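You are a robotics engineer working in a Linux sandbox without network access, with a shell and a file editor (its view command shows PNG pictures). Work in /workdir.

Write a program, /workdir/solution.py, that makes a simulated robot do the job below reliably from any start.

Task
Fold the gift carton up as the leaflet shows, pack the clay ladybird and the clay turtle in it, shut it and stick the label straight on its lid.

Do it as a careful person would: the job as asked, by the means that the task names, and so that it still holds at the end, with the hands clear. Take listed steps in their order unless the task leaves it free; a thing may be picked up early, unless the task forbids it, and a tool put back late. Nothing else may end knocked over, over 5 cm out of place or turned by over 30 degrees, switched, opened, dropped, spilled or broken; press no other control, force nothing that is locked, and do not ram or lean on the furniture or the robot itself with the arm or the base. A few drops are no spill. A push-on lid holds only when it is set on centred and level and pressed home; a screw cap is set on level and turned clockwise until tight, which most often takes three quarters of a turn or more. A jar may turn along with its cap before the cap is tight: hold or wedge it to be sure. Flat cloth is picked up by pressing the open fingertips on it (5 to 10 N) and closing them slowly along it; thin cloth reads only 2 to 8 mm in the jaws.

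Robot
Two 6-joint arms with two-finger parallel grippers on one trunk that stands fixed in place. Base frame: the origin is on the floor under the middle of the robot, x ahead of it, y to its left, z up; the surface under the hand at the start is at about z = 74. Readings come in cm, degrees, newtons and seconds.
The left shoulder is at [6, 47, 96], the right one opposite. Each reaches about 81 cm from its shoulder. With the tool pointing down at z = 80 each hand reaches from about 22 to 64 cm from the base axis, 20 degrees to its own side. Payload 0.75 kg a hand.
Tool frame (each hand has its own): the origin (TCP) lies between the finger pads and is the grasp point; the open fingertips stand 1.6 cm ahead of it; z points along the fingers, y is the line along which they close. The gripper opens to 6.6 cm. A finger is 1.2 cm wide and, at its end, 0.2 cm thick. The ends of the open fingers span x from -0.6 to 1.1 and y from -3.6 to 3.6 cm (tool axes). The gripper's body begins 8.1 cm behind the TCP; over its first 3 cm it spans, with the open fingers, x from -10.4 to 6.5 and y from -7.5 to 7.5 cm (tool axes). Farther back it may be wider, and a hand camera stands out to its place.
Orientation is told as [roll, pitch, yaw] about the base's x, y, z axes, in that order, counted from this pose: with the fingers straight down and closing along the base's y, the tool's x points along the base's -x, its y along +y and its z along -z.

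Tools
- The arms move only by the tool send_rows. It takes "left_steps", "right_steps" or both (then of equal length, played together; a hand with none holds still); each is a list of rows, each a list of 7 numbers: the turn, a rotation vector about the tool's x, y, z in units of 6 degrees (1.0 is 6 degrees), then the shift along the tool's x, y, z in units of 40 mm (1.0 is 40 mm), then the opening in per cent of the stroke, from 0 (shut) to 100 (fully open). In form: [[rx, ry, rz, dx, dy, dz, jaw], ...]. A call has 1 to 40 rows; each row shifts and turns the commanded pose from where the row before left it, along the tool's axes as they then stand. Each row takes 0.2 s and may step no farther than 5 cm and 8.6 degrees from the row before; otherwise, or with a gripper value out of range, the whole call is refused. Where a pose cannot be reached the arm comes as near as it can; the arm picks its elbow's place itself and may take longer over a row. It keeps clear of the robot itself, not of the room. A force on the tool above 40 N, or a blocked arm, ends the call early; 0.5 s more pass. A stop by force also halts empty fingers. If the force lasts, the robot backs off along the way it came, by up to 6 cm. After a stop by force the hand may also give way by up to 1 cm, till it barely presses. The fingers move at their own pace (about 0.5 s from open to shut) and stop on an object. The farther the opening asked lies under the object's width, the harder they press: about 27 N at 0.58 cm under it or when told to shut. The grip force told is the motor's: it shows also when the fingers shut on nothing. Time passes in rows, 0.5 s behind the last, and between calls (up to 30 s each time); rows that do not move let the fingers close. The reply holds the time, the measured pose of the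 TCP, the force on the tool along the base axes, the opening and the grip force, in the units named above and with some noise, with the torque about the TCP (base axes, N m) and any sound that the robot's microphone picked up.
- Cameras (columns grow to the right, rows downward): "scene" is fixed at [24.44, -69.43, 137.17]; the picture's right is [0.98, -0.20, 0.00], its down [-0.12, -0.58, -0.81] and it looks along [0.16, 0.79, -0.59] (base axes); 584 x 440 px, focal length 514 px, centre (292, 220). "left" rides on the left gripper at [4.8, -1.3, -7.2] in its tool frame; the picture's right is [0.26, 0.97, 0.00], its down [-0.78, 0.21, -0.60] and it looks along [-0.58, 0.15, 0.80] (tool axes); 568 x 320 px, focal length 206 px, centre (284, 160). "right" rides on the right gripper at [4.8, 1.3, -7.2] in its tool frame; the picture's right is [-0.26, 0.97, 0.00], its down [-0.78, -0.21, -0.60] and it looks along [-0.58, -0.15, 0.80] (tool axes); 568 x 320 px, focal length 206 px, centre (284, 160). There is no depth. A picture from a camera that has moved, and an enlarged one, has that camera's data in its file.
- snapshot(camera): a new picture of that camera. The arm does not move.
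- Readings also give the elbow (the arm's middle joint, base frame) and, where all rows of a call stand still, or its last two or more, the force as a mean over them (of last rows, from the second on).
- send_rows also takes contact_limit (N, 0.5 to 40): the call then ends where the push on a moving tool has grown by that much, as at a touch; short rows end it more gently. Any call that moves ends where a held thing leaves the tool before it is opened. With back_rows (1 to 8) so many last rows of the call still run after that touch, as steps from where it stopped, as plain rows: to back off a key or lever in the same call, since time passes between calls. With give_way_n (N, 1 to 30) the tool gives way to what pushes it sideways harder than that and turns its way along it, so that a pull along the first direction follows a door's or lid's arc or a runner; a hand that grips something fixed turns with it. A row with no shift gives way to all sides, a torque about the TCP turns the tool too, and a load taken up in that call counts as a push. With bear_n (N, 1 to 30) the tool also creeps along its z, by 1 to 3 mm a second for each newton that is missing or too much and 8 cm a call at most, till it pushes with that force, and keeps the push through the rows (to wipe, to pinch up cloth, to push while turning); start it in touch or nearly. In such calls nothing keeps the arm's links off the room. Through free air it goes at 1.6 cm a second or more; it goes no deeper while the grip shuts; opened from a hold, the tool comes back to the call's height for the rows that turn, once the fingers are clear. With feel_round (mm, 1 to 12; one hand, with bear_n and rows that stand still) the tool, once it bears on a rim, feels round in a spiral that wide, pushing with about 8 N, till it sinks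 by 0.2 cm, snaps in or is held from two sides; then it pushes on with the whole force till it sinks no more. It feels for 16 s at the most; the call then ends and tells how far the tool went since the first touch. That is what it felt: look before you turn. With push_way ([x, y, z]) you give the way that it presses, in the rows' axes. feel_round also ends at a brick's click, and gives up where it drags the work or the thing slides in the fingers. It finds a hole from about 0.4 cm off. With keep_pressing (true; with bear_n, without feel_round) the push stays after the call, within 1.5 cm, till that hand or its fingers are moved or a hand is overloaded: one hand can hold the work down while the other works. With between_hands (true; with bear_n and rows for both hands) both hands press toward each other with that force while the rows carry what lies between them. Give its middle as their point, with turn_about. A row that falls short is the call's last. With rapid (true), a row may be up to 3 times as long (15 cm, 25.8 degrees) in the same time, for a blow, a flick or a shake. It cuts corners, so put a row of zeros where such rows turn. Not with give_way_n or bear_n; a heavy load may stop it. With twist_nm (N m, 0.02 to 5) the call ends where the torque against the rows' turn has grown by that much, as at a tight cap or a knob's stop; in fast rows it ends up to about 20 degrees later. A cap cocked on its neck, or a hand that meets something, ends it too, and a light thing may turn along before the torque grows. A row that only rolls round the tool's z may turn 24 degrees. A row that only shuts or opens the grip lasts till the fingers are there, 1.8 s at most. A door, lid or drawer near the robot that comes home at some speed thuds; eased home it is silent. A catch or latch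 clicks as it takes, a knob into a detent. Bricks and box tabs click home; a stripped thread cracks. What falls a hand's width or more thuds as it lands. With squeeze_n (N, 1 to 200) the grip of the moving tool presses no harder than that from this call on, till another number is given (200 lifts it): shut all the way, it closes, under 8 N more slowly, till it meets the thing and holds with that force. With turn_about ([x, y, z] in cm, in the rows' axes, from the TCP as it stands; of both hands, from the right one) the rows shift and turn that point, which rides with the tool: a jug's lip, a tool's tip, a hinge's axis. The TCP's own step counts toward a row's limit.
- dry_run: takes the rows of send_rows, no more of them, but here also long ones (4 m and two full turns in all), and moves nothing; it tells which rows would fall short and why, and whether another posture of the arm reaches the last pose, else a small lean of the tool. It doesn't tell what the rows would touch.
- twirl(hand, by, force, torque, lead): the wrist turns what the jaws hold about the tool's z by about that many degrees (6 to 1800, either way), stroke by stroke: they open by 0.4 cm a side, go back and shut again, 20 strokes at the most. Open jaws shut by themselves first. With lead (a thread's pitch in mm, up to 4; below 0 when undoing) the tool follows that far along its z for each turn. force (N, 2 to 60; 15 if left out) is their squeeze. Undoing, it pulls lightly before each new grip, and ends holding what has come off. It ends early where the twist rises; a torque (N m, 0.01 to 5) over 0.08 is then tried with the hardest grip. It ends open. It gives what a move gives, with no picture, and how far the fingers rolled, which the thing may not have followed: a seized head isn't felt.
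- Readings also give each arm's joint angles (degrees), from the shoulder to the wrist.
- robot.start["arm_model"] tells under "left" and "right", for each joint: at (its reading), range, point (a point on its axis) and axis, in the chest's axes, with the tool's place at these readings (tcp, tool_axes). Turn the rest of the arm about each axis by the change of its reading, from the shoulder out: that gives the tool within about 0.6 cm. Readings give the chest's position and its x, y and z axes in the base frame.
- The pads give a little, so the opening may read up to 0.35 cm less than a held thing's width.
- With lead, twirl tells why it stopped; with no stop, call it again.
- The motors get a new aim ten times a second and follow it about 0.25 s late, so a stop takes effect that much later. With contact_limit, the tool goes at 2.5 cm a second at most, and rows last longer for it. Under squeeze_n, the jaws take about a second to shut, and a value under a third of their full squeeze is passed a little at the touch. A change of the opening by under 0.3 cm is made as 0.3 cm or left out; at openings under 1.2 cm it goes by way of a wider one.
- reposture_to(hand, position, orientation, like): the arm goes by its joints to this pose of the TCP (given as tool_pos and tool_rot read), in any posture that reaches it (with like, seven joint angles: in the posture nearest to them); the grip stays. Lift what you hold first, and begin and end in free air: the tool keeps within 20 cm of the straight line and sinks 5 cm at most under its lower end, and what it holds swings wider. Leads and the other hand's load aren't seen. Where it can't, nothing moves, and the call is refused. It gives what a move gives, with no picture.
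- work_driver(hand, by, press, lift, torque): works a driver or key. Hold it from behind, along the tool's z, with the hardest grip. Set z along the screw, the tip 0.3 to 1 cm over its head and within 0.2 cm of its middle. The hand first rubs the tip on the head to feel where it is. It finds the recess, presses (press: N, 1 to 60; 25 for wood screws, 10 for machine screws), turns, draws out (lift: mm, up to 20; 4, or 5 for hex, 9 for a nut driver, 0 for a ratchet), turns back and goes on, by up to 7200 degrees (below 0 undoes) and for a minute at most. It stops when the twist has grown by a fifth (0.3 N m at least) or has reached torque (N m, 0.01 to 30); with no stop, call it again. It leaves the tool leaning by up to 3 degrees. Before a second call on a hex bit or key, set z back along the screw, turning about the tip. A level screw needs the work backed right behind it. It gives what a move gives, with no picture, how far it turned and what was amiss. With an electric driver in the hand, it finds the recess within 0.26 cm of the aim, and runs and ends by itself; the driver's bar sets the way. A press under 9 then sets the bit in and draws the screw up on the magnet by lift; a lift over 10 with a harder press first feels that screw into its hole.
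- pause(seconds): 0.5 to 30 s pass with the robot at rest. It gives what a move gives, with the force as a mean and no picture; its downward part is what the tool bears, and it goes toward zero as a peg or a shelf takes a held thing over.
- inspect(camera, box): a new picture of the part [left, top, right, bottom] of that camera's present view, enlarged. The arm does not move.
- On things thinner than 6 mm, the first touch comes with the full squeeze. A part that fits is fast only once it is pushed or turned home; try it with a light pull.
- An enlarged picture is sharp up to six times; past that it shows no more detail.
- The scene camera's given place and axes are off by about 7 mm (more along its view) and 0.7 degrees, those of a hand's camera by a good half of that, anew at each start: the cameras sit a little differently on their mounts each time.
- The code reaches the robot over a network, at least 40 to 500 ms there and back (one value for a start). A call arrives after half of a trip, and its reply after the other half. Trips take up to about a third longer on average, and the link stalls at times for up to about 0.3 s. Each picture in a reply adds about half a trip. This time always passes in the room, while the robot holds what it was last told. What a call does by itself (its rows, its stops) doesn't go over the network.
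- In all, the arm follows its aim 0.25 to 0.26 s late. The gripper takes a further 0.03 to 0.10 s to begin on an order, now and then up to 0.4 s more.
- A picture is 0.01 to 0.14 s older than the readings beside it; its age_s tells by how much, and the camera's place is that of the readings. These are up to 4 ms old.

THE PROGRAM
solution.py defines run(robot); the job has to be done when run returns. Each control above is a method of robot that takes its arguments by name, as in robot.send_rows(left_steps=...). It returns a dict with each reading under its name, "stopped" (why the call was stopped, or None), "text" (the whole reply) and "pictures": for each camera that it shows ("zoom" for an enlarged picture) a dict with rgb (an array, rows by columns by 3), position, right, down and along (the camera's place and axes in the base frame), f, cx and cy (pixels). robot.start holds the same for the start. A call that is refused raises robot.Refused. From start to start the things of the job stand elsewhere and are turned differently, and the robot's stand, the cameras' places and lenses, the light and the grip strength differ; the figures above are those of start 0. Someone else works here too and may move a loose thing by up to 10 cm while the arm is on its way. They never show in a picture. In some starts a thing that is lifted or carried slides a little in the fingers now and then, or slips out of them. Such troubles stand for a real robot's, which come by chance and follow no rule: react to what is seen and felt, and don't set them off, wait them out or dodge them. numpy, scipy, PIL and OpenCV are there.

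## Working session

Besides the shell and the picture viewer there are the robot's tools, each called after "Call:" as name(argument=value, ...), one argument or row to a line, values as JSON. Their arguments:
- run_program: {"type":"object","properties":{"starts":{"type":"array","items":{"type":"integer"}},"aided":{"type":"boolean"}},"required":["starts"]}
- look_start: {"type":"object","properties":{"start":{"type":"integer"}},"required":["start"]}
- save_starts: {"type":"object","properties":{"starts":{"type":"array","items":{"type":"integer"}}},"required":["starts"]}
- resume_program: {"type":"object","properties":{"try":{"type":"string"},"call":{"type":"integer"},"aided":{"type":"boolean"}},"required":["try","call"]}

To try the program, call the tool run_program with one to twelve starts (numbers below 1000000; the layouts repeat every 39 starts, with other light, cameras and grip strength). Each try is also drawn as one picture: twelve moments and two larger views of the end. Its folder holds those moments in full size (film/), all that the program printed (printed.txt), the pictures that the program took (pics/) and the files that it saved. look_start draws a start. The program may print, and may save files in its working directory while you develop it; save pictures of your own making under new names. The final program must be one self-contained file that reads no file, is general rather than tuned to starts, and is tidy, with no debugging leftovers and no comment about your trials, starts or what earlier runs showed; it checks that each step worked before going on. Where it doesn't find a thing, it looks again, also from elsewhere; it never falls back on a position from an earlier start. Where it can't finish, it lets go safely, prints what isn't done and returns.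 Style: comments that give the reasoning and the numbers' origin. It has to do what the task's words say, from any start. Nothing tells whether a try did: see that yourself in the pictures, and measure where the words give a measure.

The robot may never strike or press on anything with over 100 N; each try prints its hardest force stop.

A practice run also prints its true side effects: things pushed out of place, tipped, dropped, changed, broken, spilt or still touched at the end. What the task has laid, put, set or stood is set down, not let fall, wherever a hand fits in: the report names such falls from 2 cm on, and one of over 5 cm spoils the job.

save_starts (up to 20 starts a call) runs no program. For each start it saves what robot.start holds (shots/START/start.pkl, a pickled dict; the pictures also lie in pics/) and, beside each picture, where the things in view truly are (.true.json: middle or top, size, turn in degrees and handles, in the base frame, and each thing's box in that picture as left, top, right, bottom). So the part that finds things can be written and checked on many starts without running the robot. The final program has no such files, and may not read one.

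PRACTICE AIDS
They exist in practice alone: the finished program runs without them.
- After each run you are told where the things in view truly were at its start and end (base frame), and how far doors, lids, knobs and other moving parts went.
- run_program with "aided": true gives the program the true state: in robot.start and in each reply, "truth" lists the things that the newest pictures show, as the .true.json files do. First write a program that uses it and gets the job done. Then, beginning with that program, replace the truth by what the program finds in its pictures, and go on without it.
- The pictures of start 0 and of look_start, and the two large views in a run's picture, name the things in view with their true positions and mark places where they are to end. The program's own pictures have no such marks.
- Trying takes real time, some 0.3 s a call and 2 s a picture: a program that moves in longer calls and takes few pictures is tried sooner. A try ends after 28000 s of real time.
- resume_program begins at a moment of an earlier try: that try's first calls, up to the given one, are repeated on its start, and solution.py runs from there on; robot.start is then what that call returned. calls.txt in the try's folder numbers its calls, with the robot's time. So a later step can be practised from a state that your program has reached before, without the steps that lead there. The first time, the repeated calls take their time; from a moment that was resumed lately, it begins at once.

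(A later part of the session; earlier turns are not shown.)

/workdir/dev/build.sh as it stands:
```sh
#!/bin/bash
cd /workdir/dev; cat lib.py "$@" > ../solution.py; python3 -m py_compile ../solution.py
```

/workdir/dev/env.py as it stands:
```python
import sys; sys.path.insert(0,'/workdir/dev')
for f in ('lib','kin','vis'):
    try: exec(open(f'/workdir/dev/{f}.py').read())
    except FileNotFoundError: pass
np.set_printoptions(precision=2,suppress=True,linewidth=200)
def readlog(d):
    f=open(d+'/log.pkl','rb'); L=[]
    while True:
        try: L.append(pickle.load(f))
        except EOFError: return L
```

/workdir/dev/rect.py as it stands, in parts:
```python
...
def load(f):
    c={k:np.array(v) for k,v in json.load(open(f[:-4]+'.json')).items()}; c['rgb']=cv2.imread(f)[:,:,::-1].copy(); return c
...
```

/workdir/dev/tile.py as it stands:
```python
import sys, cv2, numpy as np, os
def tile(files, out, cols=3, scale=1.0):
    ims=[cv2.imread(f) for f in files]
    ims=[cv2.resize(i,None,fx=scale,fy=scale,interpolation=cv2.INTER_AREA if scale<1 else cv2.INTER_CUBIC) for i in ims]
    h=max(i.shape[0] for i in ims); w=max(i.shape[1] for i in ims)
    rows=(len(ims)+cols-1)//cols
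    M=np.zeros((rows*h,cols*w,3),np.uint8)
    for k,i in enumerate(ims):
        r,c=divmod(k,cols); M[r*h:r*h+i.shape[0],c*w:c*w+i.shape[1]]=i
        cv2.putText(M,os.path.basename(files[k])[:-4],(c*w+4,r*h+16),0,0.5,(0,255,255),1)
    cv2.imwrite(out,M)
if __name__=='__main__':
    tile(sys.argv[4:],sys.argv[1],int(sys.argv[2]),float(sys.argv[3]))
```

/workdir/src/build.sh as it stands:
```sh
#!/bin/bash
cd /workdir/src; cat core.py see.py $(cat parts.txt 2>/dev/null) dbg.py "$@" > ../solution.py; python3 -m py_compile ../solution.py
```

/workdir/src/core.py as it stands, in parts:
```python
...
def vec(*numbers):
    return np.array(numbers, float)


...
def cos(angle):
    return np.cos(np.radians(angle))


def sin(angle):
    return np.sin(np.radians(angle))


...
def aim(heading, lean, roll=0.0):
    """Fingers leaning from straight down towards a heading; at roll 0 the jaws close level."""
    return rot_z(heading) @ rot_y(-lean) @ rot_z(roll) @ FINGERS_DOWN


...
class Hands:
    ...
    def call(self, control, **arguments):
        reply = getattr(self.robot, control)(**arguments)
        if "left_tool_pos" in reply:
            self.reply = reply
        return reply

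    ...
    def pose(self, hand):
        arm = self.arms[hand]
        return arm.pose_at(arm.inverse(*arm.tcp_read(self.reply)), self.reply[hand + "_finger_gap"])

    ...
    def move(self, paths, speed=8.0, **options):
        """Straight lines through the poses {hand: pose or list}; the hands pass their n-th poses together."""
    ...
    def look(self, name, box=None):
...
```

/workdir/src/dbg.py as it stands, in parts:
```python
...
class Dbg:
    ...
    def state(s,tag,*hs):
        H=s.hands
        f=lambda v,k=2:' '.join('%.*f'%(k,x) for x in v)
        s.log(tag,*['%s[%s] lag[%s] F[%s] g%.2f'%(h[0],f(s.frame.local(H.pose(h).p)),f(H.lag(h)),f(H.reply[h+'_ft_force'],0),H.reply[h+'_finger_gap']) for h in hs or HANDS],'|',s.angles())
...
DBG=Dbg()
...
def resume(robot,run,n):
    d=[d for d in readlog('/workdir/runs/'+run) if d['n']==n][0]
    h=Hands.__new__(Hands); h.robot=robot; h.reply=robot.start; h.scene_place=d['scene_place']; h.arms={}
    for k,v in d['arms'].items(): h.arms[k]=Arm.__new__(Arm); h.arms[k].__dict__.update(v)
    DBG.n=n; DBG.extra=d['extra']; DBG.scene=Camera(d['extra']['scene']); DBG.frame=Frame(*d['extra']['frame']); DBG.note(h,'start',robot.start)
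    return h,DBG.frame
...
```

```bash
cd /workdir && cat src/see.py && cat src/dbg.py && cat src/x2.py && cat src/env.py && cat dev/last.sh
```

```text
# ---------------------------------------------------------------------------------------------
# Pictures
# ---------------------------------------------------------------------------------------------

class Camera:
    """A picture with the place of the camera that took it."""

    def __init__(self, picture):
        self.rgb = np.asarray(picture["rgb"], np.float32)
        self.p = vec(*picture["position"])
        u, _, v = np.linalg.svd(np.stack([picture["right"], picture["down"], picture["along"]], 1))
        self.R = u @ v
        self.f = float(picture["f"])
        self.centre = vec(picture["cx"], picture["cy"]) - 0.5
        self.joints = None

    def project(self, points, place=None):
        p, R = place or (self.p, self.R)
        local = (points - p) @ R
        return self.centre + self.f * local[..., :2] / np.maximum(local[..., 2:], 1e-3)

    def rays(self, pixels):
        pixels = np.asarray(pixels, float)
        return np.concatenate([(pixels - self.centre) / self.f, np.ones(pixels.shape[:-1] + (1,))], -1) @ self.R.T

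    def on_level(self, pixels, z):
        rays = self.rays(pixels)
        return self.p + rays * (z - self.p[2]) / rays[..., 2:]

    def colours(self, pixels):
        """Colours at a two-dimensional array of pixels; black outside the picture."""
        pixels = np.clip(pixels, -10, 5000).astype(np.float32)
        return cv2.remap(self.rgb, pixels[..., 0], pixels[..., 1], cv2.INTER_LINEAR)


def is_pink(colours):
    r, g, b = np.moveaxis(colours, -1, 0)
    return (r > 1.17 * g) & (r < 2.1 * g) & (b > 0.88 * g) & (r > 1.05 * b) & (r > 40)


def is_blue(colours):
    r, g, b = np.moveaxis(colours, -1, 0)
    return (b > 1.15 * r) & (g > 1.03 * r) & (b > 35)


# ---------------------------------------------------------------------------------------------
# The flat blank, which is also the target that the arms are calibrated on
# ---------------------------------------------------------------------------------------------

BOARD = 74.6
CARD = 0.3
HALF_OUTLINE = [
    (-9.65, 0), (-9.96, 0.75), (-10.7, 1.08), (-10.7, 8.1), (-10.5, 8.15), (-10.4, 10.05), (-8.95, 12.48),
    (-5.6, 12.48), (-5.17, 12.05), (-5.0, 12.05), (-5.0, 14.35), (-4.58, 14.4), (-4.25, 20.62), (-1.05, 20.62),
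    (-0.8, 20.95), (0.8, 20.95), (1.05, 20.62), (4.25, 20.62), (4.58, 14.4), (5.0, 14.35), (5.0, 12.05),
    (5.17, 12.05), (5.6, 12.48), (8.95, 12.48), (10.45, 10.05), (10.6, 8.2), (10.85, 8.1), (10.95, 7.3),
    (11.2, 8.2), (11.55, 9.0), (12.05, 9.7), (12.85, 10.55), (14.15, 11.6), (15.0, 12.22), (17.9, 12.22),
    (19.65, 7.35), (20.3, 7.35), (20.4, 6.8), (23.5, 6.8), (24.2, 6.65), (24.93, 6.15), (25.43, 5.4), (25.6, 4.7)]
OUTLINE = np.array(HALF_OUTLINE + [(x, -y) for x, y in HALF_OUTLINE[:0:-1]])


class Frame:
    """The carton's place: origin on the board under the middle of its floor, x towards the lid, y to the left."""

    def __init__(self, x, y, yaw):
        self.x, self.y, self.yaw = x, y, yaw
        self.R = rot_z(yaw)

    def point(self, local):
        return np.asarray(local, float) @ self.R.T + vec(self.x, self.y, BOARD)

    def local(self, point):
        return (point - vec(self.x, self.y, BOARD)) @ self.R

    def pose(self, local, R, gap=0.0, push=(0, 0, 0)):
        return Pose(self.point(local), self.R @ R, gap, self.R @ push)


def outline_marks():
    """Points every 3.5 mm along the straight parts of the blank's upper edge, with their outward normals."""
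    points, normals = [], []
    for a, b in zip(OUTLINE, np.roll(OUTLINE, -1, 0)):
        length = np.linalg.norm(b - a)
        if length > 0.75:
            along = (b - a) / length
            for s in np.linspace(0.3, length - 0.3, int(length / 0.35)):
                points.append([*(a + s * along), CARD])
                normals.append([-along[1], along[0], 0])
    return np.array(points), np.array(normals)


MARKS, MARK_NORMALS = outline_marks()


def find_blank(cameras):
    """Matches the blank's shape, pink with blue around it, on a plan view made from the pictures."""
    cell = 0.5
    xs, ys = np.arange(-5, 85, cell), np.arange(-60, 60, cell)
    grid = np.stack([*np.meshgrid(xs, ys), np.full((len(ys), len(xs)), BOARD + CARD)], -1)
    seen = [camera.colours(camera.project(grid)) for camera in cameras]
    plan = np.clip(sum(1.0 * is_pink(colours) - 1.0 * is_blue(colours) for colours in seen), -1, 1)
    best = 0.0, None
    for yaw in range(-20, 21, 2):
        shape = np.zeros((121, 121), np.uint8)
        cv2.fillPoly(shape, [np.round(OUTLINE @ rot_z(yaw)[:2, :2].T / cell + 60).astype(np.int32)], 1)
        template = 2.0 * shape - cv2.dilate(shape, np.ones((13, 13), np.uint8))
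        scores = cv2.matchTemplate(plan.astype(np.float32), template.astype(np.float32), cv2.TM_CCORR)
        row, column = np.unravel_index(scores.argmax(), scores.shape)
        score = scores.max() / np.abs(template).sum()
        if score > best[0]:
            best = score, Frame(xs[column + 60], ys[row + 60], yaw)
    return best[1] if best[0] > 0.25 else None


def blank_edges(camera, place, frame, reach):
    """Seeks the step from pink to blue within so many pixels of each mark: (which marks, where, normals)."""
    points, normals = frame.point(MARKS), MARK_NORMALS @ frame.R.T
    pixels = camera.project(points, place)
    across = (camera.project(points + 0.05 * np.cross(normals, UP), place) - pixels)[:, ::-1] * vec(1, -1)
    across /= np.linalg.norm(across, axis=1, keepdims=True) + 1e-9
    across *= np.sign((across * (camera.project(points + 0.05 * normals, place) - pixels)).sum(1))[:, None]
    steps = np.arange(-reach - 5, reach + 5.1, 0.5)
    colours = camera.colours(pixels[:, None] + steps[None, :, None] * across[:, None])
    fall = -ndimage.gaussian_filter1d(colours[..., 0] - 0.5 * colours[..., 2], 1.5, axis=1, order=1)
    pink, blue = is_pink(colours), is_blue(colours)
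    fits = np.roll(pink, 5, 1) & np.roll(pink, 8, 1) & ~np.roll(pink, -8, 1)
    fits &= np.roll(blue, -6, 1) | np.roll(blue, -10, 1)
    fits[:, :10] = fits[:, -10:] = False
    scores = np.where(fits, fall, 0) * np.exp(-0.5 * (steps / reach) ** 2)
    found = np.flatnonzero(scores.max(1) > 1.5)
    peak = scores.argmax(1)[found]
    before, at, after = (fall[found, peak + k] for k in (-1, 0, 1))
    offset = steps[peak] + 0.5 * np.clip(0.5 * (before - after) / (before - 2 * at + after - 1e-9), -1, 1)
    return found, pixels[found] + offset[:, None] * across[found], across[found]


def edge_misses(camera, place, frame, edges):
    found, pixels, across = edges
    return ((camera.project(frame.point(MARKS[found]), place) - pixels) * across).sum(1)


def locate_camera(camera, frame):
    """The camera's place as the blank's outline shows it, and the edges; None where the outline does not fit."""
    starts = [(camera.p, camera.R)]
    seeming = find_blank([camera])
    if seeming is not None:
        starts.append((frame.point(seeming.local(camera.p)), frame.R @ seeming.R.T @ camera.R))
    best = 60, None
    for p, R in starts:
        def place(x):
            return p + x[:3], rot_vec(x[3:]) @ R

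        x = np.zeros(6)
        for reach in (30, 20, 12, 6, 3, 3):
            edges = blank_edges(camera, place(x), frame, reach)
            stiffness = vec(1, 1, 1, 0.4, 0.4, 0.4) * reach / 10
            x = least_squares(lambda x: np.r_[edge_misses(camera, place(x), frame, edges), x * stiffness], x,
                              loss="cauchy", f_scale=reach / 6, max_nfev=20).x
        close = abs(edge_misses(camera, place(x), frame, edges)) < 0.8
        if close.sum() > best[0] and close.mean() > 0.7:
            best = close.sum(), (place(x), edges)
    return best[1]


# The corners of the open fingertips that stand highest in a hand camera's picture, in the tool frame.
FINGER_CORNERS = np.array([[0.78, -3.38, 1.6], [0.78, 3.38, 1.6]])


def finger_corners(cameras, arm):
    """The fingers are what stays dark in all of a hand's pictures; returns the pixels of their corners."""
    bright = np.percentile([camera.rgb[..., 0] for camera in cameras], 85, axis=0).astype(np.float32)
    corners = []
    for guess, inward in zip(cameras[0].project(FINGER_CORNERS, arm.mount), (1, -1)):
        left, top = np.round(guess).astype(int) - 40
        patch = cv2.resize(bright[top:top + 80, left:left + 80], None, fx=4, fy=4, interpolation=cv2.INTER_CUBIC)
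        dark = patch < 0.5 * (np.percentile(patch, 2) + np.percentile(patch, 70))
        labels, count = ndimage.label(dark)
        rows, columns = np.nonzero(labels == 1 + np.argmax(ndimage.sum(dark, labels, range(1, count + 1))))
        k = np.argmin(rows - 0.4 * inward * columns)
        corners.append(vec(left, top) + (vec(columns[k], rows[k]) - 1.5) / 4)
    return np.array(corners)


# The spread to be expected of Arm.errors, from the robot's description.
ERROR_SPREAD = np.repeat([1.5, 2.5, 0.4, 0.4, 0.2, 0.4], 3)


def fit_arms(hands, frame, views, corners=None):
    """Fits both arms' errors and the blank's place to all (hand, camera, edges) at once; returns the place."""
    def misses(x):
        errors = dict(zip(HANDS, x[3:].reshape(2, 18)))
        # Neighbouring marks share their errors, so each counts for much less than its 0.3 pixel of noise.
        parts = [edge_misses(camera, hands.arms[hand].camera_at(camera.joints, errors[hand]), Frame(*x[:3]), edges)
                 for hand, camera, edges in views]
        parts = [0.5 * np.sign(part) * np.sqrt(np.log1p(part ** 2) + 0.05 * part ** 2) for part in parts]
        for hand, e in errors.items():
            parts.append(e / ERROR_SPREAD)
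            if corners:
                p, R = hands.arms[hand].mount
                camera = next(view[1] for view in views if view[0] == hand)
                miss = camera.project(FINGER_CORNERS, (p + e[6:9], rot_vec(e[9:12]) @ R)) - corners[hand]
                parts.append(2.0 * miss.ravel())
        return np.concatenate(parts)

    x = least_squares(misses, np.r_[frame.x, frame.y, frame.yaw, *(hands.arms[hand].errors for hand in HANDS)],
                      max_nfev=25).x
    for hand, errors in zip(HANDS, x[3:].reshape(2, 18)):
        hands.arms[hand].errors = errors
    return Frame(*x[:3])


def rest_pose(hand):
    """High up beside the robot, clear of the other hand's work and of the scene camera's view."""
    return Pose(vec(30, 32 * SIDE[hand], 100), aim(-30 * SIDE[hand], 10), STROKE)


# Views of the blank for the left hand (mirrored for the right): fingertips' place, heading against the arm's
# own, lean and roll. They differ in every joint, so that each joint's zero shows.
SURVEY = [((0, 6, 13), 0, 15, 0), ((8, 13, 12), 0, 35, -80), ((7, 3, 11), -25, 30, -130),
          ((2, 17, 10), -50, 30, -20), ((1, 4, 11), 35, 35, 60), ((6, 14, 14), 0, 0, -60)]


def calibrate(hands):
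    """Finds the blank, and from pictures of it how far the arms and cameras are from what they read."""
    frame = find_blank([Camera(picture) for picture in hands.robot.start["pictures"].values()])
    if frame is None:
        hands.swing({hand: Pose(vec(30, 14 * SIDE[hand], 102), aim(0, -15), STROKE) for hand in HANDS})
        frame = find_blank([hands.look(name) for name in ("left", "right", "scene")])
    if frame is None:
        raise Failed("the flat carton was not found")
    views, pictures = [], {hand: [] for hand in HANDS}
    for index in range(len(SURVEY)):
        poses = {}
        for hand in HANDS:
            # The right hand takes the views in the opposite order: one hand is out while the other is in.
            (x, y, z), heading, lean, roll = SURVEY[index if hand == "left" else -1 - index]
            p = frame.point((x, y * SIDE[hand], z))
            poses[hand] = Pose(p, aim(hands.arms[hand].heading_to(p) + heading * SIDE[hand], lean, roll * SIDE[hand]),
                               STROKE)
            while not hands.arms[hand].reaches(poses[hand]) and abs(poses[hand].p[1]) < 40:
                poses[hand] = poses[hand].shifted(vec(0, SIDE[hand], 0))
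        hands.swing(poses, hold=2)
        for hand in HANDS:
            camera = hands.look(hand)
            pictures[hand].append(camera)
            located = locate_camera(camera, frame)
            if located:
                views.append((hand, camera, located[1]))
        if index in (0, 2) and views:
            frame = fit_arms(hands, frame, views)
    if any(sum(view[0] == hand for view in views) < 3 for hand in HANDS):
        raise Failed("the hands' cameras did not see the flat carton well enough")
    frame = fit_arms(hands, frame, views, {hand: finger_corners(pictures[hand], hands.arms[hand]) for hand in HANDS})
    DBG.calibrated(hands, frame, views, pictures)
    return frame


import pickle, os, time, copy
class Dbg:
    def __init__(s): s.n=0; s.truth={}; s.f=None; s.extra={}
    def open(s):
        if s.f is None: s.f=open('log.txt','w'); s.pk=open('log.pkl','wb')
    def log(s,*a):
        s.open(); print(s.n,*[np.round(x,2).tolist() if isinstance(x,(np.ndarray,float,np.floating)) else x for x in a],file=s.f,flush=True)
    def note(s,hands,kind,r):
        s.open(); s.hands=hands
        s.now={t['name'].replace('gift carton ',''):t for t in r.get('truth',[])}; s.truth.update(s.now)
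        d={k:v for k,v in r.items() if k not in('pictures','text')}; d.update(kind=kind,n=s.n,arms={h:dict(a.__dict__) for h,a in hands.arms.items()},scene_place=hands.scene_place,extra=s.extra)
        pickle.dump(d,s.pk); s.pk.flush()
        if kind not in('snapshot','inspect','start'):
            e=[l for l in r['text'].split('\n') if not l.startswith(('left_','right_','clock','chest','left joints','right joints','stops so far'))]
            if e: s.log('!!',e)
        for c in r.get('pictures',{}).values():
            if kind!='start':
                os.makedirs('my',exist_ok=True); cv2.imwrite('my/%03d.png'%s.n,c['rgb'][:,:,::-1]); pickle.dump({k:v for k,v in c.items() if k!='rgb'},open('my/%03d.pkl'%s.n,'wb'))
    def calibrated(s,hands,frame,views,pictures):
        s.extra['frame']=(frame.x,frame.y,frame.yaw); s.frame=frame
        s.log('frame',vec(frame.x,frame.y,frame.yaw),s.truth.get('gift carton',{}).get('centre'))
        for h in HANDS:
            a=hands.arms[h]; e=a.errors
            s.log(h,e,[(len(ed[0]),round(float(np.median(abs(edge_misses(c,a.camera_at(c.joints),frame,ed)))),2)) for hh,c,ed in views if hh==h],(pictures[h][0].project(FINGER_CORNERS,(a.mount[0]+e[6:9],rot_vec(e[9:12])@a.mount[1]))-finger_corners(pictures[h],a)).ravel())
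    def state(s,tag,*hs):
        H=s.hands
        f=lambda v,k=2:' '.join('%.*f'%(k,x) for x in v)
        s.log(tag,*['%s[%s] lag[%s] F[%s] g%.2f'%(h[0],f(s.frame.local(H.pose(h).p)),f(H.lag(h)),f(H.reply[h+'_ft_force'],0),H.reply[h+'_finger_gap']) for h in hs or HANDS],'|',s.angles())
    def angles(s):
        ab=lambda k:''.join(w[0] for w in k.split()) if ' ' in k else k
        c=s.now.get('gift carton')
        return ' '.join('%s=%.0f'%(ab(k),t['now']) for k,t in sorted(s.now.items()) if 'now' in t and abs(t['now'])>.5)+(' C%.1f,%.1f,%.1f y%.0f t%.0f'%(*s.frame.local(vec(*c['centre'])),c['yaw']+90-s.frame.yaw,c['tilt']) if c else '')
    def zoom(s,local,half):
        c=s.scene; P=s.frame.point(local); u,v=c.project(P,s.hands.scene_place); k=half*c.f/np.linalg.norm(P-c.p)
        H,W=440,584; a=min(k*W/H,W/2); k=min(k,H/2); u=np.clip(u,a,W-a); v=np.clip(v,k,H-k)
        return s.hands.look('scene',[u-a,v-k,u+a,v+k])
DBG=Dbg()
_call=Hands.call
def _logged(self,control,**kw):
    r=_call(self,control,**kw); DBG.n+=1; DBG.note(self,control,r); return r
Hands.call=_logged
def readlog(d):
    f=open(d+'/log.pkl','rb'); L=[]
    while True:
        try: L.append(pickle.load(f))
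        except EOFError: return L
def begin(robot):
    h=Hands(robot); DBG.scene=Camera(robot.start['pictures']['scene']); DBG.extra['scene']={k:(v if k!='rgb' else v[:1,:1]) for k,v in robot.start['pictures']['scene'].items()}; DBG.note(h,'start',robot.start); return h
def resume(robot,run,n):
    d=[d for d in readlog('/workdir/runs/'+run) if d['n']==n][0]
    h=Hands.__new__(Hands); h.robot=robot; h.reply=robot.start; h.scene_place=d['scene_place']; h.arms={}
    for k,v in d['arms'].items(): h.arms[k]=Arm.__new__(Arm); h.arms[k].__dict__.update(v)
    DBG.n=n; DBG.extra=d['extra']; DBG.scene=Camera(d['extra']['scene']); DBG.frame=Frame(*d['extra']['frame']); DBG.note(h,'start',robot.start)
    return h,DBG.frame
def mark(hands,tag):
    hands.call('pause',seconds=.5); DBG.log('MARK',tag)
def lower(F,p,R,gap,push=(0,0,0)):
    y=R[:,1]*np.sign(R[2,1]); return F.pose(vec(*p)+y*(gap/2+.1),R,gap,push)
def run(robot):
    H,F=resume(robot,'008_start3',24)
    Rr=aim(60,25,90); X=7.3
    H.swing({'left':lower(F,(X,13.3,2),aim(-90,45,90),3),'right':F.pose((4,-3,2.3),Rr)}); H.settle('left','right')
    H.move({'right':[F.pose((4,-3,.35),Rr),F.pose((4,-3,.25),Rr,0,(0,0,-14))]},speed=3)
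    H.look('left')
    for lean,gap,P in ((45,3,3),(45,3,6),(55,3,6),(55,3,10),(30,3,6)):
        Rl=aim(-90,lean,90)
        def arc(a,r,push=0,out=0): return lower(F,(X,8+r*cos(a)+out*sin(a),.15+r*sin(a)-out*cos(a)),Rl,gap,(0,-push*cos(a),-push*sin(a)))
        H.move({'left':[lower(F,(X,13.3,1),Rl,gap),lower(F,(X,13.3,0),Rl,gap,(0,0,-2))]},speed=3)
        H.move({'left':[lower(F,(X,12.5,0),Rl,gap,(0,-2,-2)),lower(F,(X,12.45,0),Rl,gap,(0,-P,-2))]},speed=2); DBG.state('touch %d %d'%(lean,P),'left')
        for a in (0,3,6,10,20):
            H.move({'left':arc(a,4.45,P,.1)},speed=2); DBG.state('a%d'%a,'left')
            if H.lag('left')[1]<-.6: break
        if DBG.truth['left back ear']['now']>10: break
    else: return
    for a in (30,40):
        H.move({'left':arc(a,4.45,P,.1)},speed=2); DBG.state('a%d'%a,'left')
    H.move({'left':arc(38,5.5)},speed=2); DBG.state('off','left')
    gap=0
    H.move({'left':[arc(20,5.5),arc(3,5.5)]},speed=4)
    H.move({'left':[arc(5,3),arc(30,3,0,.25),arc(60,3,0,.25)]},speed=3); DBG.state('60','left')
    for a in (60,90,110,130,150):
        H.move({'left':[arc(b,3,0,.25) for b in (a-40,a-20,a)]},speed=3); DBG.state('to%d'%a,'left')
        H.move({'left':[arc(b,3,0,.25) for b in (a-25,a-50)]},speed=3); DBG.state('back','left')
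    H.call('pause',seconds=10); DBG.state('wait','left')
    H.look('left'); H.look('right')
import sys,os
for f in ['core.py','see.py']+(open('/workdir/src/parts.txt').read().split() if os.path.exists('/workdir/src/parts.txt') else [])+['dbg.py']: exec(compile(open('/workdir/src/'+f).read(),f,'exec'))
np.set_printoptions(precision=2,suppress=True,linewidth=200)
#!/bin/bash
# last.sh cols scale : log and montage of the newest run
cd /workdir; R=$(ls -d runs/* | tail -1); echo $R $(date +%T); cut -c1-260 $R/log.txt | tail -${3:-70}; tail -5 $R/printed.txt; ls $R/my/*.png >/dev/null 2>&1 && python3 dev/tile.py dev/v.png ${1:-3} ${2:-0.8} $R/my/*.png
```

```bash
cd /workdir && dev/last.sh; ls runs runs/012_start3 runs/012_start3/*/; cat shots/3/pics/*scene*.true.json | python3 -c "
import json,sys
d=json.load(sys.stdin)
for t in (d if isinstance(d,list) else d.get('things',d)): print(t)
" | cut -c1-330
```

```text
runs/012_start3 08:46:20
32 touch 45 3 l[7.31 11.34 1.15] lag[0.01 0.02 0.01] F[-7 10 6] g2.96 |  C-0.0,-0.0,0.1 y0 t0
33 a0 l[7.39 11.27 1.16] lag[0.08 -0.05 -0.02] F[2 5 -2] g3.00 |  C-0.0,-0.0,0.1 y0 t0
34 a3 l[7.38 11.27 1.24] lag[0.08 -0.05 -0.17] F[8 1 -7] g3.00 | lbe=2 C-0.0,-0.0,0.1 y0 t0
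35 a6 l[7.34 11.29 1.51] lag[0.04 -0.02 -0.13] F[9 0 -9] g2.96 | lbe=5 C-0.0,-0.0,0.1 y0 t0
36 a10 l[6.23 10.10 1.95] lag[-1.08 -1.16 -0.00] F[6 -4 -8] g2.89 |  C-0.0,-0.0,0.1 y0 t0
38 touch 45 6 l[7.17 11.16 1.16] lag[-0.14 -0.16 0.03] F[-7 15 6] g3.03 |  C-0.0,-0.1,0.1 y-1 t0
39 a0 l[7.23 11.03 1.35] lag[-0.08 -0.28 0.17] F[-3 12 0] g3.07 | lbe=1 C-0.0,-0.1,0.1 y-1 t0
40 a3 l[7.24 11.03 1.38] lag[-0.07 -0.29 -0.04] F[6 7 -7] g3.07 | lbe=2 C-0.0,-0.1,0.1 y-1 t0
41 a6 l[7.22 11.01 1.68] lag[-0.08 -0.29 0.04] F[7 5 -9] g3.00 | lbe=5 C-0.0,-0.1,0.1 y-1 t0
42 a10 l[7.23 10.99 1.88] lag[-0.07 -0.28 -0.07] F[10 5 -7] g3.00 | lbe=8 C-0.0,-0.2,0.1 y-1 t0
43 a20 l[5.07 8.95 2.65] lag[-2.24 -2.12 -0.06] F[0 -3 -8] g2.89 |  C-0.0,-0.2,0.1 y-1 t0
45 touch 55 6 l[6.84 11.23 1.35] lag[-0.46 -0.30 0.04] F[-4 13 6] g3.03 |  C-0.0,-0.2,0.1 y-1 t0
46 a0 l[6.93 11.16 1.46] lag[-0.38 -0.37 0.10] F[-5 13 0] g3.03 | lbe=2 C-0.0,-0.2,0.1 y-1 t0
47 a3 l[6.95 11.16 1.49] lag[-0.36 -0.37 -0.11] F[5 7 -8] g3.03 | lbe=2 C-0.0,-0.2,0.1 y-1 t0
48 a6 l[6.95 11.16 1.71] lag[-0.36 -0.36 -0.11] F[4 7 -8] g3.00 | lbe=4 C-0.0,-0.2,0.1 y-1 t0
49 a10 l[6.93 11.10 2.04] lag[-0.37 -0.38 -0.10] F[7 5 -8] g3.00 | lbe=8 C-0.0,-0.2,0.1 y-1 t0
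50 a20 l[6.94 10.95 2.72] lag[-0.37 -0.35 -0.16] F[6 6 -7] g2.96 | lbe=17 C-0.0,-0.2,0.1 y-1 t0
51 a30 l[6.88 10.75 3.30] lag[-0.43 -0.24 -0.30] F[3 5 -6] g2.92 | bw=1 lbe=25 C-0.0,-0.2,0.1 y-1 t0
52 a40 l[6.84 10.42 3.80] lag[-0.46 -0.13 -0.44] F[2 4 -5] g2.92 | bw=1 lbe=32 C-0.0,-0.2,0.1 y-1 t0
53 off l[7.25 11.34 4.68] lag[-0.05 -0.07 -0.17] F[8 -4 -8] g2.89 | lbe=10 C-0.0,-0.2,0.1 y-1 t0
55 60 l[8.43 11.12 2.72] lag[1.15 1.46 0.01] F[-5 12 0] g0.00 | lbe=35 C0.1,-0.2,0.1 y-2 t0
56 to60 l[8.47 11.01 2.85] lag[1.18 1.34 0.15] F[-2 10 -2] g0.00 | lbe=37 C0.1,-0.2,0.1 y-2 t0
57 back l[8.49 11.89 0.89] lag[1.20 0.94 0.39] F[-7 9 10] g0.00 | lbe=9 C0.1,-0.2,0.1 y-2 t0
58 to90 l[8.41 8.35 4.50] lag[1.11 0.15 1.27] F[-3 6 11] g0.00 | lbe=77 C0.1,-0.2,0.1 y-2 t0
59 back l[8.50 11.23 2.48] lag[1.20 0.81 0.51] F[2 5 6] g0.00 | lbe=31 C0.1,-0.2,0.1 y-2 t0
60 to110 l[8.36 6.93 4.60] lag[1.06 -0.23 1.46] F[-2 4 12] g0.00 | lbe=96 C0.1,-0.2,0.1 y-2 t0
61 back l[8.39 10.15 3.65] lag[1.10 0.48 0.94] F[-1 6 12] g0.00 | lbe=51 C0.1,-0.2,0.1 y-2 t0
62 to130 l[8.09 5.58 4.24] lag[0.78 -0.63 1.55] F[-2 -0 11] g0.00 | lbe=113 C0.1,-0.2,0.1 y-2 t0
63 back l[8.16 8.67 4.43] lag[0.86 -0.05 1.28] F[5 -2 3] g0.00 | lbe=72 C0.1,-0.2,0.1 y-2 t0
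64 to150 l[8.05 4.53 3.64] lag[0.74 -0.95 1.69] F[-0 -2 11] g0.00 | lbe=128 C0.1,-0.2,0.1 y-2 t0
65 back l[8.10 7.30 4.60] lag[0.80 -0.38 1.37] F[7 -4 3] g0.00 | lbe=90 C0.1,-0.2,0.1 y-2 t0
66 wait l[8.09 7.48 4.62] lag[0.78 -0.20 1.39] F[5 -2 4] g0.00 | lbe=88 C0.1,-0.2,0.1 y-2 t0
runs:
003_start8
004_start8
005_start8
006_start14
007_start22
007_start3
008_start3
009_start3
010_start3
011_start3
012_start3

runs/012_start3:
calls.txt
film
film.png
log.pkl
log.txt
my
pics
printed.txt
solution.py

runs/012_start3/film/:
00_62s.png
01_69s.png
02_74s.png
03_79s.png
04_85s.png
05_91s.png
06_104s.png
07_111s.png
08_118s.png
09_126s.png
10_139s.png
11_140s.png

runs/012_start3/my/:
030.pkl
030.png
067.pkl
067.png
068.pkl
068.png

runs/012_start3/pics/:
040_left.json
040_left.png
087_left.json
087_left.png
088_right.json
088_right.png
{'name': 'gift carton', 'centre': [33.5, 0.1, 74.7], 'size': [16.6, 9.8, 0.3], 'yaw': -90.0, 'tilt': 0, 'foot_top_z': [74.6, 74.9], 'box': [208, 238, 273, 306]}
{'name': 'clay ladybird', 'centre': [50.1, 21.9, 75.5], 'size': [5.4, 3.8, 1.8], 'yaw': -81.0, 'tilt': 0, 'foot_top_z': [74.6, 76.4], 'box': [285, 184, 302, 201]}
{'name': 'gift carton inside', 'top': [33.9, 0.1, 74.9], 'size': [12.2, 7.1], 'yaw': -90.0}
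{'name': 'clay turtle', 'centre': [49.0, 34.8, 75.5], 'size': [5.8, 4.2, 1.8], 'yaw': -90.0, 'tilt': 0, 'foot_top_z': [74.6, 76.4], 'box': [268, 157, 286, 173]}
{'name': 'label', 'centre': [43.9, -32.0, 82.1], 'size': [5.0, 7.5, 0.0], 'yaw': -90.0, 'tilt': 0, 'foot_top_z': [82.1, 82.2], 'box': [316, 355, 380, 398]}
{'name': 'gift carton right outer wall', 'centre': [33.4, -11.2, 74.7], 'moves': 'turns', 'axis': [-1.0, 0.0, 0.0], 'pivot': [33.5, -8.3, 74.7], 'now': 0.0, 'shut_open': [90.0, 0.0], 'box': [217, 296, 280, 333]}
{'name': 'gift carton right wall top', 'centre': [33.4, -14.5, 74.7], 'moves': 'turns', 'axis': [-1.0, 0.0, 0.0], 'pivot': [33.4, -14.2, 74.7], 'now': -0.0, 'shut_open': [90.0, 0.0], 'box': [224, 321, 278, 334]}
{'name': 'gift carton right inner wall', 'centre': [33.4, -17.7, 74.7], 'handles': [[33.4, -19.9, 74.7]], 'moves': 'turns', 'axis': [-1.0, 0.0, 0.0], 'pivot': [33.4, -14.8, 74.7], 'now': -0.0, 'shut_open': [90.0, 0.0], 'box': [224, 324, 284, 363]}
{'name': 'gift carton right front ear', 'centre': [25.7, -10.0, 74.7], 'handles': [[26.1, -11.6, 74.7]], 'moves': 'turns', 'axis': [-1.0, 0.0, 0.0], 'pivot': [25.5, -7.9, 74.7], 'now': -0.0, 'shut_open': [90.0, 0.0], 'box': [185, 305, 218, 329]}
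{'name': 'gift carton right back ear', 'centre': [41.1, -10.1, 74.7], 'handles': [[40.8, -11.7, 74.7]], 'moves': 'turns', 'axis': [-1.0, 0.0, 0.0], 'pivot': [41.4, -8.0, 74.7], 'now': 0.0, 'shut_open': [90.0, 0.0], 'box': [273, 289, 304, 313]}
{'name': 'gift carton front wall', 'centre': [25.7, 0.1, 74.7], 'moves': 'turns', 'axis': [0.0, 1.0, 0.0], 'pivot': [28.6, 0.1, 74.7], 'now': 0.0, 'shut_open': [90.0, 0.0], 'box': [178, 247, 217, 312]}
{'name': 'gift carton back wall', 'centre': [41.4, 0.0, 74.7], 'moves': 'turns', 'axis': [0.0, -1.0, 0.0], 'pivot': [38.4, 0.0, 74.7], 'now': -0.0, 'shut_open': [90.0, 0.0], 'box': [256, 235, 304, 296]}
{'name': 'blue craft board', 'centre': [41.0, 0.0, 74.3], 'size': [88.0, 43.0, 0.6], 'yaw': -90.0, 'tilt': 0, 'foot_top_z': [74.0, 74.6], 'box': [157, 144, 495, 440]}
{'name': 'gift carton left inner wall', 'centre': [33.6, 17.8, 74.7], 'handles': [[33.6, 20.0, 74.7]], 'moves': 'turns', 'axis': [1.0, 0.0, 0.0], 'pivot': [33.5, 15.0, 74.7], 'now': -0.0, 'shut_open': [90.0, 0.0], 'box': [204, 205, 248, 226]}
{'name': 'gift carton right lid wing', 'centre': [49.0, -9.3, 74.7], 'handles': [[49.9, -11.4, 74.7]], 'moves': 'turns', 'axis': [-1.0, 0.0, 0.0], 'pivot': [48.8, -7.2, 74.7], 'now': 0.0, 'shut_open': [90.0, 0.0], 'box': [304, 278, 348, 302]}
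{'name': 'gift carton left wall top', 'centre': [33.5, 14.6, 74.7], 'moves': 'turns', 'axis': [1.0, 0.0, 0.0], 'pivot': [33.5, 14.3, 74.7], 'now': -0.0, 'shut_open': [90.0, 0.0], 'box': [205, 220, 249, 228]}
```

View /workdir/start0/pics/000_scene.png

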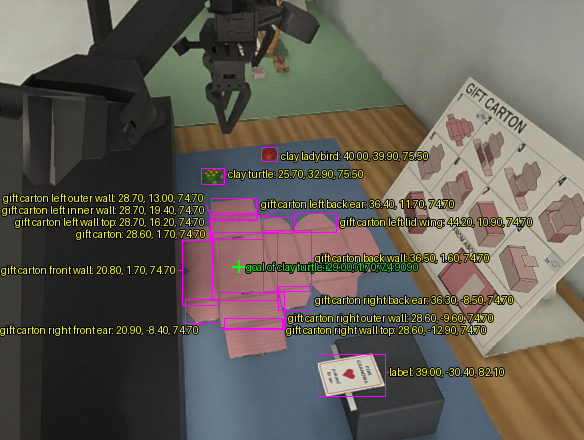

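```bash
cd /workdir && tail -8 runs/012_start3/calls.txt; cat > src/x3.py <<'E'
def lower(F,p,R,gap,push=(0,0,0)):
    y=R[:,1]*np.sign(R[2,1]); return F.pose(vec(*p)+y*(gap/2+.1),R,gap,push)
def run(robot):
    H,F=resume(robot,'012_start3',66)
    X=6.8; Rl=aim(-90,55,90); gap=0
    def arc(a,r,push=0,out=0): return lower(F,(X,8+r*cos(a)+out*sin(a),.15+r*sin(a)-out*cos(a)),Rl,gap,(0,-push*sin(a),push*cos(a)))
    H.look('left'); DBG.state('now','left')
    for a in (80,60,40,20,5):
        H.move({'left':arc(a,3.5,0,.25)},speed=3); DBG.state('a%d'%a,'left')
    H.call('pause',seconds=10); DBG.state('wait','left')
    H.look('left')
    for top in (150,170):
        H.move({'left':[arc(b,2.5,3,.25) for b in range(30,top+1,20)]},speed=3); DBG.state('to%d'%top,'left')
        H.look('left'); H.look('right')
        H.call('pause',seconds=5); DBG.state('wait','left')
        for a in (120,100,80,60,40,20):
            H.move({'left':arc(a,3.5,0,.25)},speed=3); DBG.state('a%d'%a,'left')
E
src/build.sh x3.py
```

```text
61 119.5 s send_rows
62 121.7 s send_rows
63 123.7 s send_rows
64 125.9 s send_rows
65 127.9 s send_rows
66 138.7 s pause
67 139.0 s snapshot
68 139.4 s snapshot
```

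Call:
resume_program(
  try="runs/012_start3",
  call=66,
  aided=true,
)

```text
start 3: the program ran to its end; ended at 193 s after 28 calls; force stops 0; side effects: gift is still touched; gift left back ear is still touched; picture: runs/013_start3/film.png
truly, at the start (base frame, cm): gift carton middle [33.5, 0.1, 74.7], turned -90.0 degrees; clay ladybird middle [50.1, 21.9, 75.5], turned -81.0 degrees; gift carton inside top [33.9, 0.1, 74.9], turned -90.0 degrees; clay turtle middle [49.0, 34.8, 75.5], turned -90.0 degrees; label middle [43.9, -32.0, 82.1], turned -90.0 degrees; gift carton right outer wall middle [33.4, -11.2, 74.7], turned to 0.0 degrees (shut 90.0, open 0.0); gift carton right wall top middle [33.4, -14.5, 74.7], turned to -0.0 degrees (shut 90.0, open 0.0); gift carton right inner wall middle [33.4, -17.7, 74.7], turned to -0.0 degrees (shut 90.0, open 0.0); gift carton right front ear middle [25.7, -10.0, 74.7], turned to -0.0 degrees (shut 90.0, open 0.0); gift carton right back ear middle [41.1, -10.1, 74.7], turned to 0.0 degrees (shut 90.0, open 0.0); gift carton front wall middle [25.7, 0.1, 74.7], turned to 0.0 degrees (shut 90.0, open 0.0); gift carton back wall middle [41.4, 0.0, 74.7], turned to -0.0 degrees (shut 90.0, open 0.0); blue craft board middle [41.0, 0.0, 74.3], turned -90.0 degrees; gift carton left inner wall middle [33.6, 17.8, 74.7], turned to -0.0 degrees (shut 90.0, open 0.0); gift carton right lid wing middle [49.0, -9.3, 74.7], turned to 0.0 degrees (shut 90.0, open 0.0); gift carton left wall top middle [33.5, 14.6, 74.7], turned to -0.0 degrees (shut 90.0, open 0.0)
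truly, at the end (base frame, cm): gift carton middle [33.8, -0.2, 74.7], turned -94.0 degrees; clay ladybird middle [50.2, 21.9, 75.5], turned -81.0 degrees; clay turtle middle [49.0, 34.8, 75.5], turned -90.0 degrees; label middle [43.9, -32.0, 82.1], turned -90.0 degrees; gift carton left back ear middle [42.2, 9.3, 75.3], turned to 15.3 degrees (shut 90.0, open 0.0); gift carton back wall middle [41.7, -0.7, 74.7], turned to 0.0 degrees (shut 90.0, open 0.0); blue craft board middle [41.0, 0.0, 74.3], turned -90.0 degrees; gift carton left wall top middle [34.9, 14.4, 74.7], turned to -0.0 degrees (shut 90.0, open 0.0); gift carton left outer wall middle [34.6, 11.1, 74.7], turned to 0.0 degrees (shut 90.0, open 0.0); gift carton left inner wall middle [35.1, 17.6, 74.7], turned to 0.0 degrees (shut 90.0, open 0.0); gift carton right back ear middle [40.8, -10.8, 74.8], turned to 0.0 degrees (shut 90.0, open 0.0); gift carton right outer wall middle [33.1, -11.5, 74.8], turned to 0.1 degrees (shut 90.0, open 0.0); gift carton left lid wing middle [50.0, 8.0, 74.8], turned to 0.0 degrees (shut 90.0, open 0.0); gift carton right wall top middle [32.8, -14.7, 74.8], turned to -0.0 degrees (shut 90.0, open 0.0); gift carton front wall middle [26.1, 0.4, 74.7], turned to 0.0 degrees (shut 90.0, open 0.0); gift carton lid middle [49.4, -1.3, 74.8], turned to 0.0 degrees (shut 90.0, open 0.0)
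truly, parts that move: gift carton right outer wall turns from 90 (shut) to 0 (open) degrees: 0 at the start, 0 to 0.1 on the way, 0.1 at the end; gift carton right wall top turns from 90 (shut) to 0 (open) degrees: -0 at the start, -0 to -0 on the way, -0 at the end; gift carton right inner wall turns from 90 (shut) to 0 (open) degrees: -0 at the start, -0 to -0 on the way, -0 at the end; gift carton right front ear turns from 90 (shut) to 0 (open) degrees: -0 at the start, -0 to -0 on the way, 0 at the end; gift carton right back ear turns from 90 (shut) to 0 (open) degrees: 0 at the start, 0 to 0 on the way, 0 at the end; gift carton front wall turns from 90 (shut) to 0 (open) degrees: 0 at the start, 0 to 0 on the way, 0 at the end; gift carton back wall turns from 90 (shut) to 0 (open) degrees: -0 at the start, -0 to 0.8 on the way, 0 at the end; gift carton left inner wall turns from 90 (shut) to 0 (open) degrees: -0 at the start, -0 to -0 on the way, 0 at the end
```

```bash
cd /workdir && dev/last.sh
```

```text
runs/013_start3 08:54:10
67 now l[8.13 7.50 4.61] lag[0.82 -0.18 1.38] F[5 -2 4] g0.00 | lbe=88 C0.1,-0.2,0.1 y-2 t0
68 a80 l[8.06 9.17 4.30] lag[1.26 0.36 0.66] F[8 -3 -3] g0.00 | lbe=66 C0.1,-0.2,0.1 y-2 t0
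69 a60 l[7.79 10.20 3.71] lag[0.99 0.29 0.58] F[4 0 6] g0.00 | bw=1 lbe=51 C0.1,-0.2,0.1 y-2 t0
70 a40 l[7.71 11.11 2.75] lag[0.91 0.32 0.46] F[4 0 5] g0.00 | bw=1 lbe=35 C0.1,-0.2,0.1 y-2 t0
71 a20 l[7.63 11.76 1.56] lag[0.83 0.43 0.36] F[4 1 4] g0.00 | lbe=18 C0.1,-0.2,0.1 y-2 t0
72 a5 l[7.57 11.91 0.95] lag[0.78 0.45 0.66] F[-11 10 15] g0.00 | lbe=11 C0.1,-0.2,0.1 y-2 t0
73 wait l[7.69 11.88 1.00] lag[0.90 0.42 0.71] F[-8 9 15] g0.00 | lbe=11 C0.1,-0.2,0.1 y-2 t0
75 to150 l[7.09 4.30 3.61] lag[0.28 -1.60 1.91] F[1 -4 14] g0.00 | lbe=129 C0.4,-0.2,0.1 y-4 t0
78 wait l[7.08 4.22 3.53] lag[0.27 -1.69 1.83] F[2 -7 12] g0.00 | lbe=131 C0.3,-0.2,0.1 y-4 t0
79 a120 l[7.18 5.90 4.40] lag[0.37 -0.51 1.01] F[7 -6 -0] g0.00 | lbe=106 C0.3,-0.2,0.1 y-4 t0
80 a100 l[7.29 7.48 4.61] lag[0.49 -0.10 0.88] F[8 -4 -0] g0.00 | lbe=86 C0.3,-0.2,0.1 y-4 t0
81 a80 l[7.38 8.85 4.33] lag[0.58 0.04 0.70] F[5 -3 -1] g0.00 | lbe=68 C0.3,-0.2,0.1 y-4 t0
82 a60 l[7.42 10.08 3.66] lag[0.62 0.16 0.52] F[2 -0 4] g0.00 | lbe=50 C0.3,-0.2,0.1 y-4 t0
83 a40 l[7.48 11.02 2.61] lag[0.68 0.23 0.32] F[2 1 5] g0.00 | lbe=32 C0.3,-0.2,0.1 y-4 t0
84 a20 l[7.44 11.60 1.46] lag[0.64 0.27 0.27] F[2 -0 4] g0.00 | lbe=15 C0.3,-0.2,0.1 y-4 t0
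85 to170 l[6.58 5.51 0.98] lag[-0.22 -0.01 0.07] F[-10 9 13] g0.00 | lbe=26 C0.3,-0.2,0.1 y-4 t0
88 wait l[6.63 5.45 0.99] lag[-0.17 -0.08 0.08] F[-9 7 13] g0.00 | lbe=26 C0.3,-0.2,0.1 y-4 t0
89 a120 l[6.76 6.40 3.18] lag[-0.04 -0.01 -0.20] F[8 -5 -9] g0.00 | lbe=40 C0.3,-0.2,0.1 y-4 t0
90 a100 l[6.69 7.54 3.51] lag[-0.11 -0.04 -0.21] F[7 -5 -8] g0.00 | lbe=40 C0.3,-0.2,0.1 y-4 t0
91 a80 l[6.70 8.66 3.41] lag[-0.10 -0.14 -0.23] F[7 -6 -9] g0.00 | lbe=40 C0.3,-0.2,0.1 y-4 t0
92 a60 l[6.66 9.73 3.11] lag[-0.14 -0.18 -0.03] F[5 -2 -1] g0.00 | lbe=40 C0.3,-0.2,0.1 y-4 t0
93 a40 l[6.80 10.50 2.62] lag[-0.00 -0.29 0.33] F[1 -1 4] g0.00 | lbe=34 C0.3,-0.2,0.1 y-4 t0
94 a20 l[6.74 11.11 1.40] lag[-0.06 -0.21 0.20] F[0 -1 4] g0.00 | lbe=16 C0.3,-0.2,0.1 y-4 t0
```

View /workdir/dev/v.png

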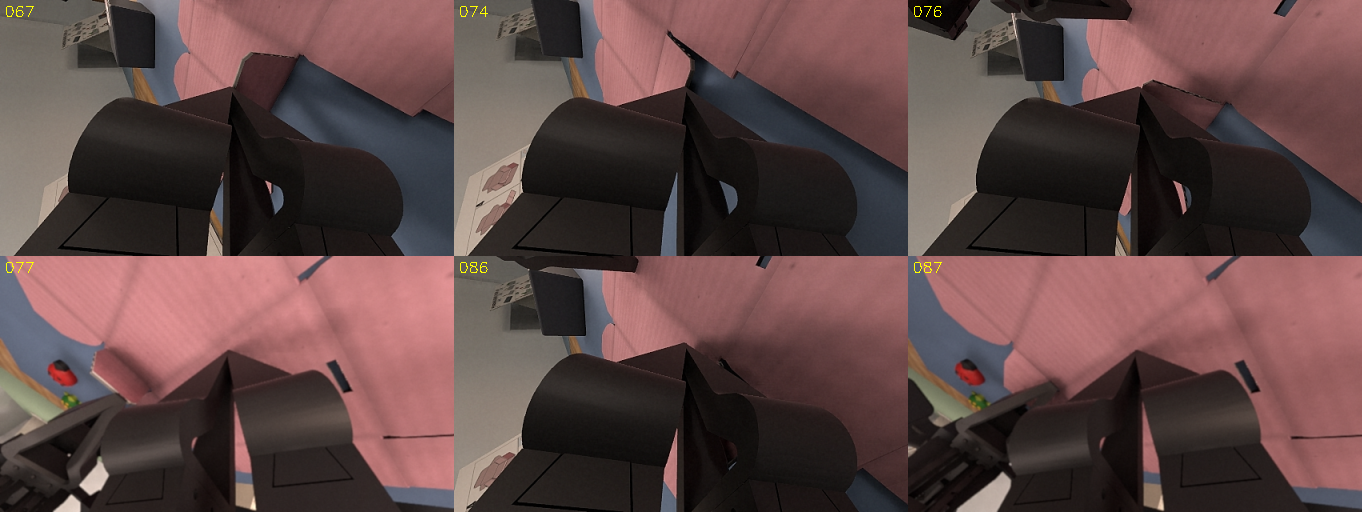

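```bash
cd /workdir && cat > src/x3.py <<'E'
def lower(F,p,R,gap,push=(0,0,0)):
    y=R[:,1]*np.sign(R[2,1]); return F.pose(vec(*p)+y*(gap/2+.1),R,gap,push)
def run(robot):
    H,F=resume(robot,'012_start3',53)
    X=7.0; Rl=aim(-90,55,90); gap=0
    def arc(a,r,push=0,out=0): return lower(F,(X,7.8+r*cos(a)+out*sin(a),.15+r*sin(a)-out*cos(a)),Rl,gap,(0,-push*sin(a),push*cos(a)))
    H.look('left'); DBG.state('now','left')
    H.move({'left':[arc(20,6),lower(F,(X,13.5,0.3),Rl,0),lower(F,(X,13.5,0),Rl,0,(0,0,-2)),lower(F,(X,11.3,0),Rl,0,(0,0,-2))]},speed=3); DBG.state('under','left')
    last=10
    for top in (30,50,70,90,110,130,150,170):
        H.move({'left':[arc(b,3,1,.25) for b in range(last,top+1,20)]},speed=4); DBG.state('to%d'%top,'left')
        last=max(10,top-60)
        H.move({'left':[arc(b,3,0,.25) for b in range(top-20,last-1,-20)]},speed=4); DBG.state('back','left')
    H.call('pause',seconds=20); DBG.state('wait','left')
    H.look('left')
E
src/build.sh x3.py
```

```text
(no output)
```

Call:
resume_program(
  try="runs/012_start3",
  call=53,
  aided=true,
)

```text
start 3: the program ran to its end; ended at 161 s after 20 calls; force stops 1, the hardest at 41 N; side effects: gift is still touched; picture: runs/014_start3/film.png
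truly, at the start (base frame, cm): gift carton middle [33.5, 0.1, 74.7], turned -90.0 degrees; clay ladybird middle [50.1, 21.9, 75.5], turned -81.0 degrees; gift carton inside top [33.9, 0.1, 74.9], turned -90.0 degrees; clay turtle middle [49.0, 34.8, 75.5], turned -90.0 degrees; label middle [43.9, -32.0, 82.1], turned -90.0 degrees; gift carton right outer wall middle [33.4, -11.2, 74.7], turned to 0.0 degrees (shut 90.0, open 0.0); gift carton right wall top middle [33.4, -14.5, 74.7], turned to -0.0 degrees (shut 90.0, open 0.0); gift carton right inner wall middle [33.4, -17.7, 74.7], turned to -0.0 degrees (shut 90.0, open 0.0); gift carton right front ear middle [25.7, -10.0, 74.7], turned to -0.0 degrees (shut 90.0, open 0.0); gift carton right back ear middle [41.1, -10.1, 74.7], turned to 0.0 degrees (shut 90.0, open 0.0); gift carton front wall middle [25.7, 0.1, 74.7], turned to 0.0 degrees (shut 90.0, open 0.0); gift carton back wall middle [41.4, 0.0, 74.7], turned to -0.0 degrees (shut 90.0, open 0.0); blue craft board middle [41.0, 0.0, 74.3], turned -90.0 degrees; gift carton left inner wall middle [33.6, 17.8, 74.7], turned to -0.0 degrees (shut 90.0, open 0.0); gift carton right lid wing middle [49.0, -9.3, 74.7], turned to 0.0 degrees (shut 90.0, open 0.0); gift carton left wall top middle [33.5, 14.6, 74.7], turned to -0.0 degrees (shut 90.0, open 0.0)
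truly, at the end (base frame, cm): gift carton middle [33.4, -0.9, 74.7], turned -91.0 degrees; clay ladybird middle [50.1, 21.9, 75.5], turned -81.0 degrees; clay turtle middle [49.0, 34.8, 75.5], turned -90.0 degrees; label middle [43.9, -32.0, 82.1], turned -90.0 degrees; gift carton left back ear middle [41.3, 9.1, 75.1], turned to 8.4 degrees (shut 90.0, open 0.0); gift carton back wall middle [41.3, -1.0, 74.7], turned to -0.0 degrees (shut 90.0, open 0.0); blue craft board middle [41.0, 0.0, 74.3], turned -90.0 degrees; gift carton left outer wall middle [33.6, 10.4, 74.7], turned to 0.0 degrees (shut 90.0, open 0.0); gift carton right back ear middle [41.0, -11.1, 74.8], turned to 0.0 degrees (shut 90.0, open 0.0); gift carton right outer wall middle [33.3, -12.2, 74.8], turned to 0.0 degrees (shut 90.0, open 0.0); gift carton left wall top middle [33.6, 13.7, 74.7], turned to -0.0 degrees (shut 90.0, open 0.0); gift carton left lid wing middle [49.1, 8.2, 74.8], turned to 0.0 degrees (shut 90.0, open 0.0); gift carton left inner wall middle [33.7, 16.9, 74.7], turned to -0.0 degrees (shut 90.0, open 0.0); gift carton front wall middle [25.6, -0.8, 74.7], turned to 0.0 degrees (shut 90.0, open 0.0); gift carton right wall top middle [33.2, -15.5, 74.8], turned to -0.0 degrees (shut 90.0, open 0.0); gift carton lid middle [49.0, -1.1, 74.7], turned to 0.0 degrees (shut 90.0, open 0.0)
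truly, parts that move: gift carton right outer wall turns from 90 (shut) to 0 (open) degrees: 0 at the start, 0 to 0.1 on the way, 0 at the end; gift carton right wall top turns from 90 (shut) to 0 (open) degrees: -0 at the start, -0 to -0 on the way, -0 at the end; gift carton right inner wall turns from 90 (shut) to 0 (open) degrees: -0 at the start, -0 to -0 on the way, -0 at the end; gift carton right front ear turns from 90 (shut) to 0 (open) degrees: -0 at the start, -0 to -0 on the way, 0 at the end; gift carton right back ear turns from 90 (shut) to 0 (open) degrees: 0 at the start, 0 to 0 on the way, 0 at the end; gift carton front wall turns from 90 (shut) to 0 (open) degrees: 0 at the start, 0 to 0 on the way, 0 at the end; gift carton back wall turns from 90 (shut) to 0 (open) degrees: -0 at the start, -0 to 0.8 on the way, -0 at the end; gift carton left inner wall turns from 90 (shut) to 0 (open) degrees: -0 at the start, -0 to -0 on the way, -0 at the end
```

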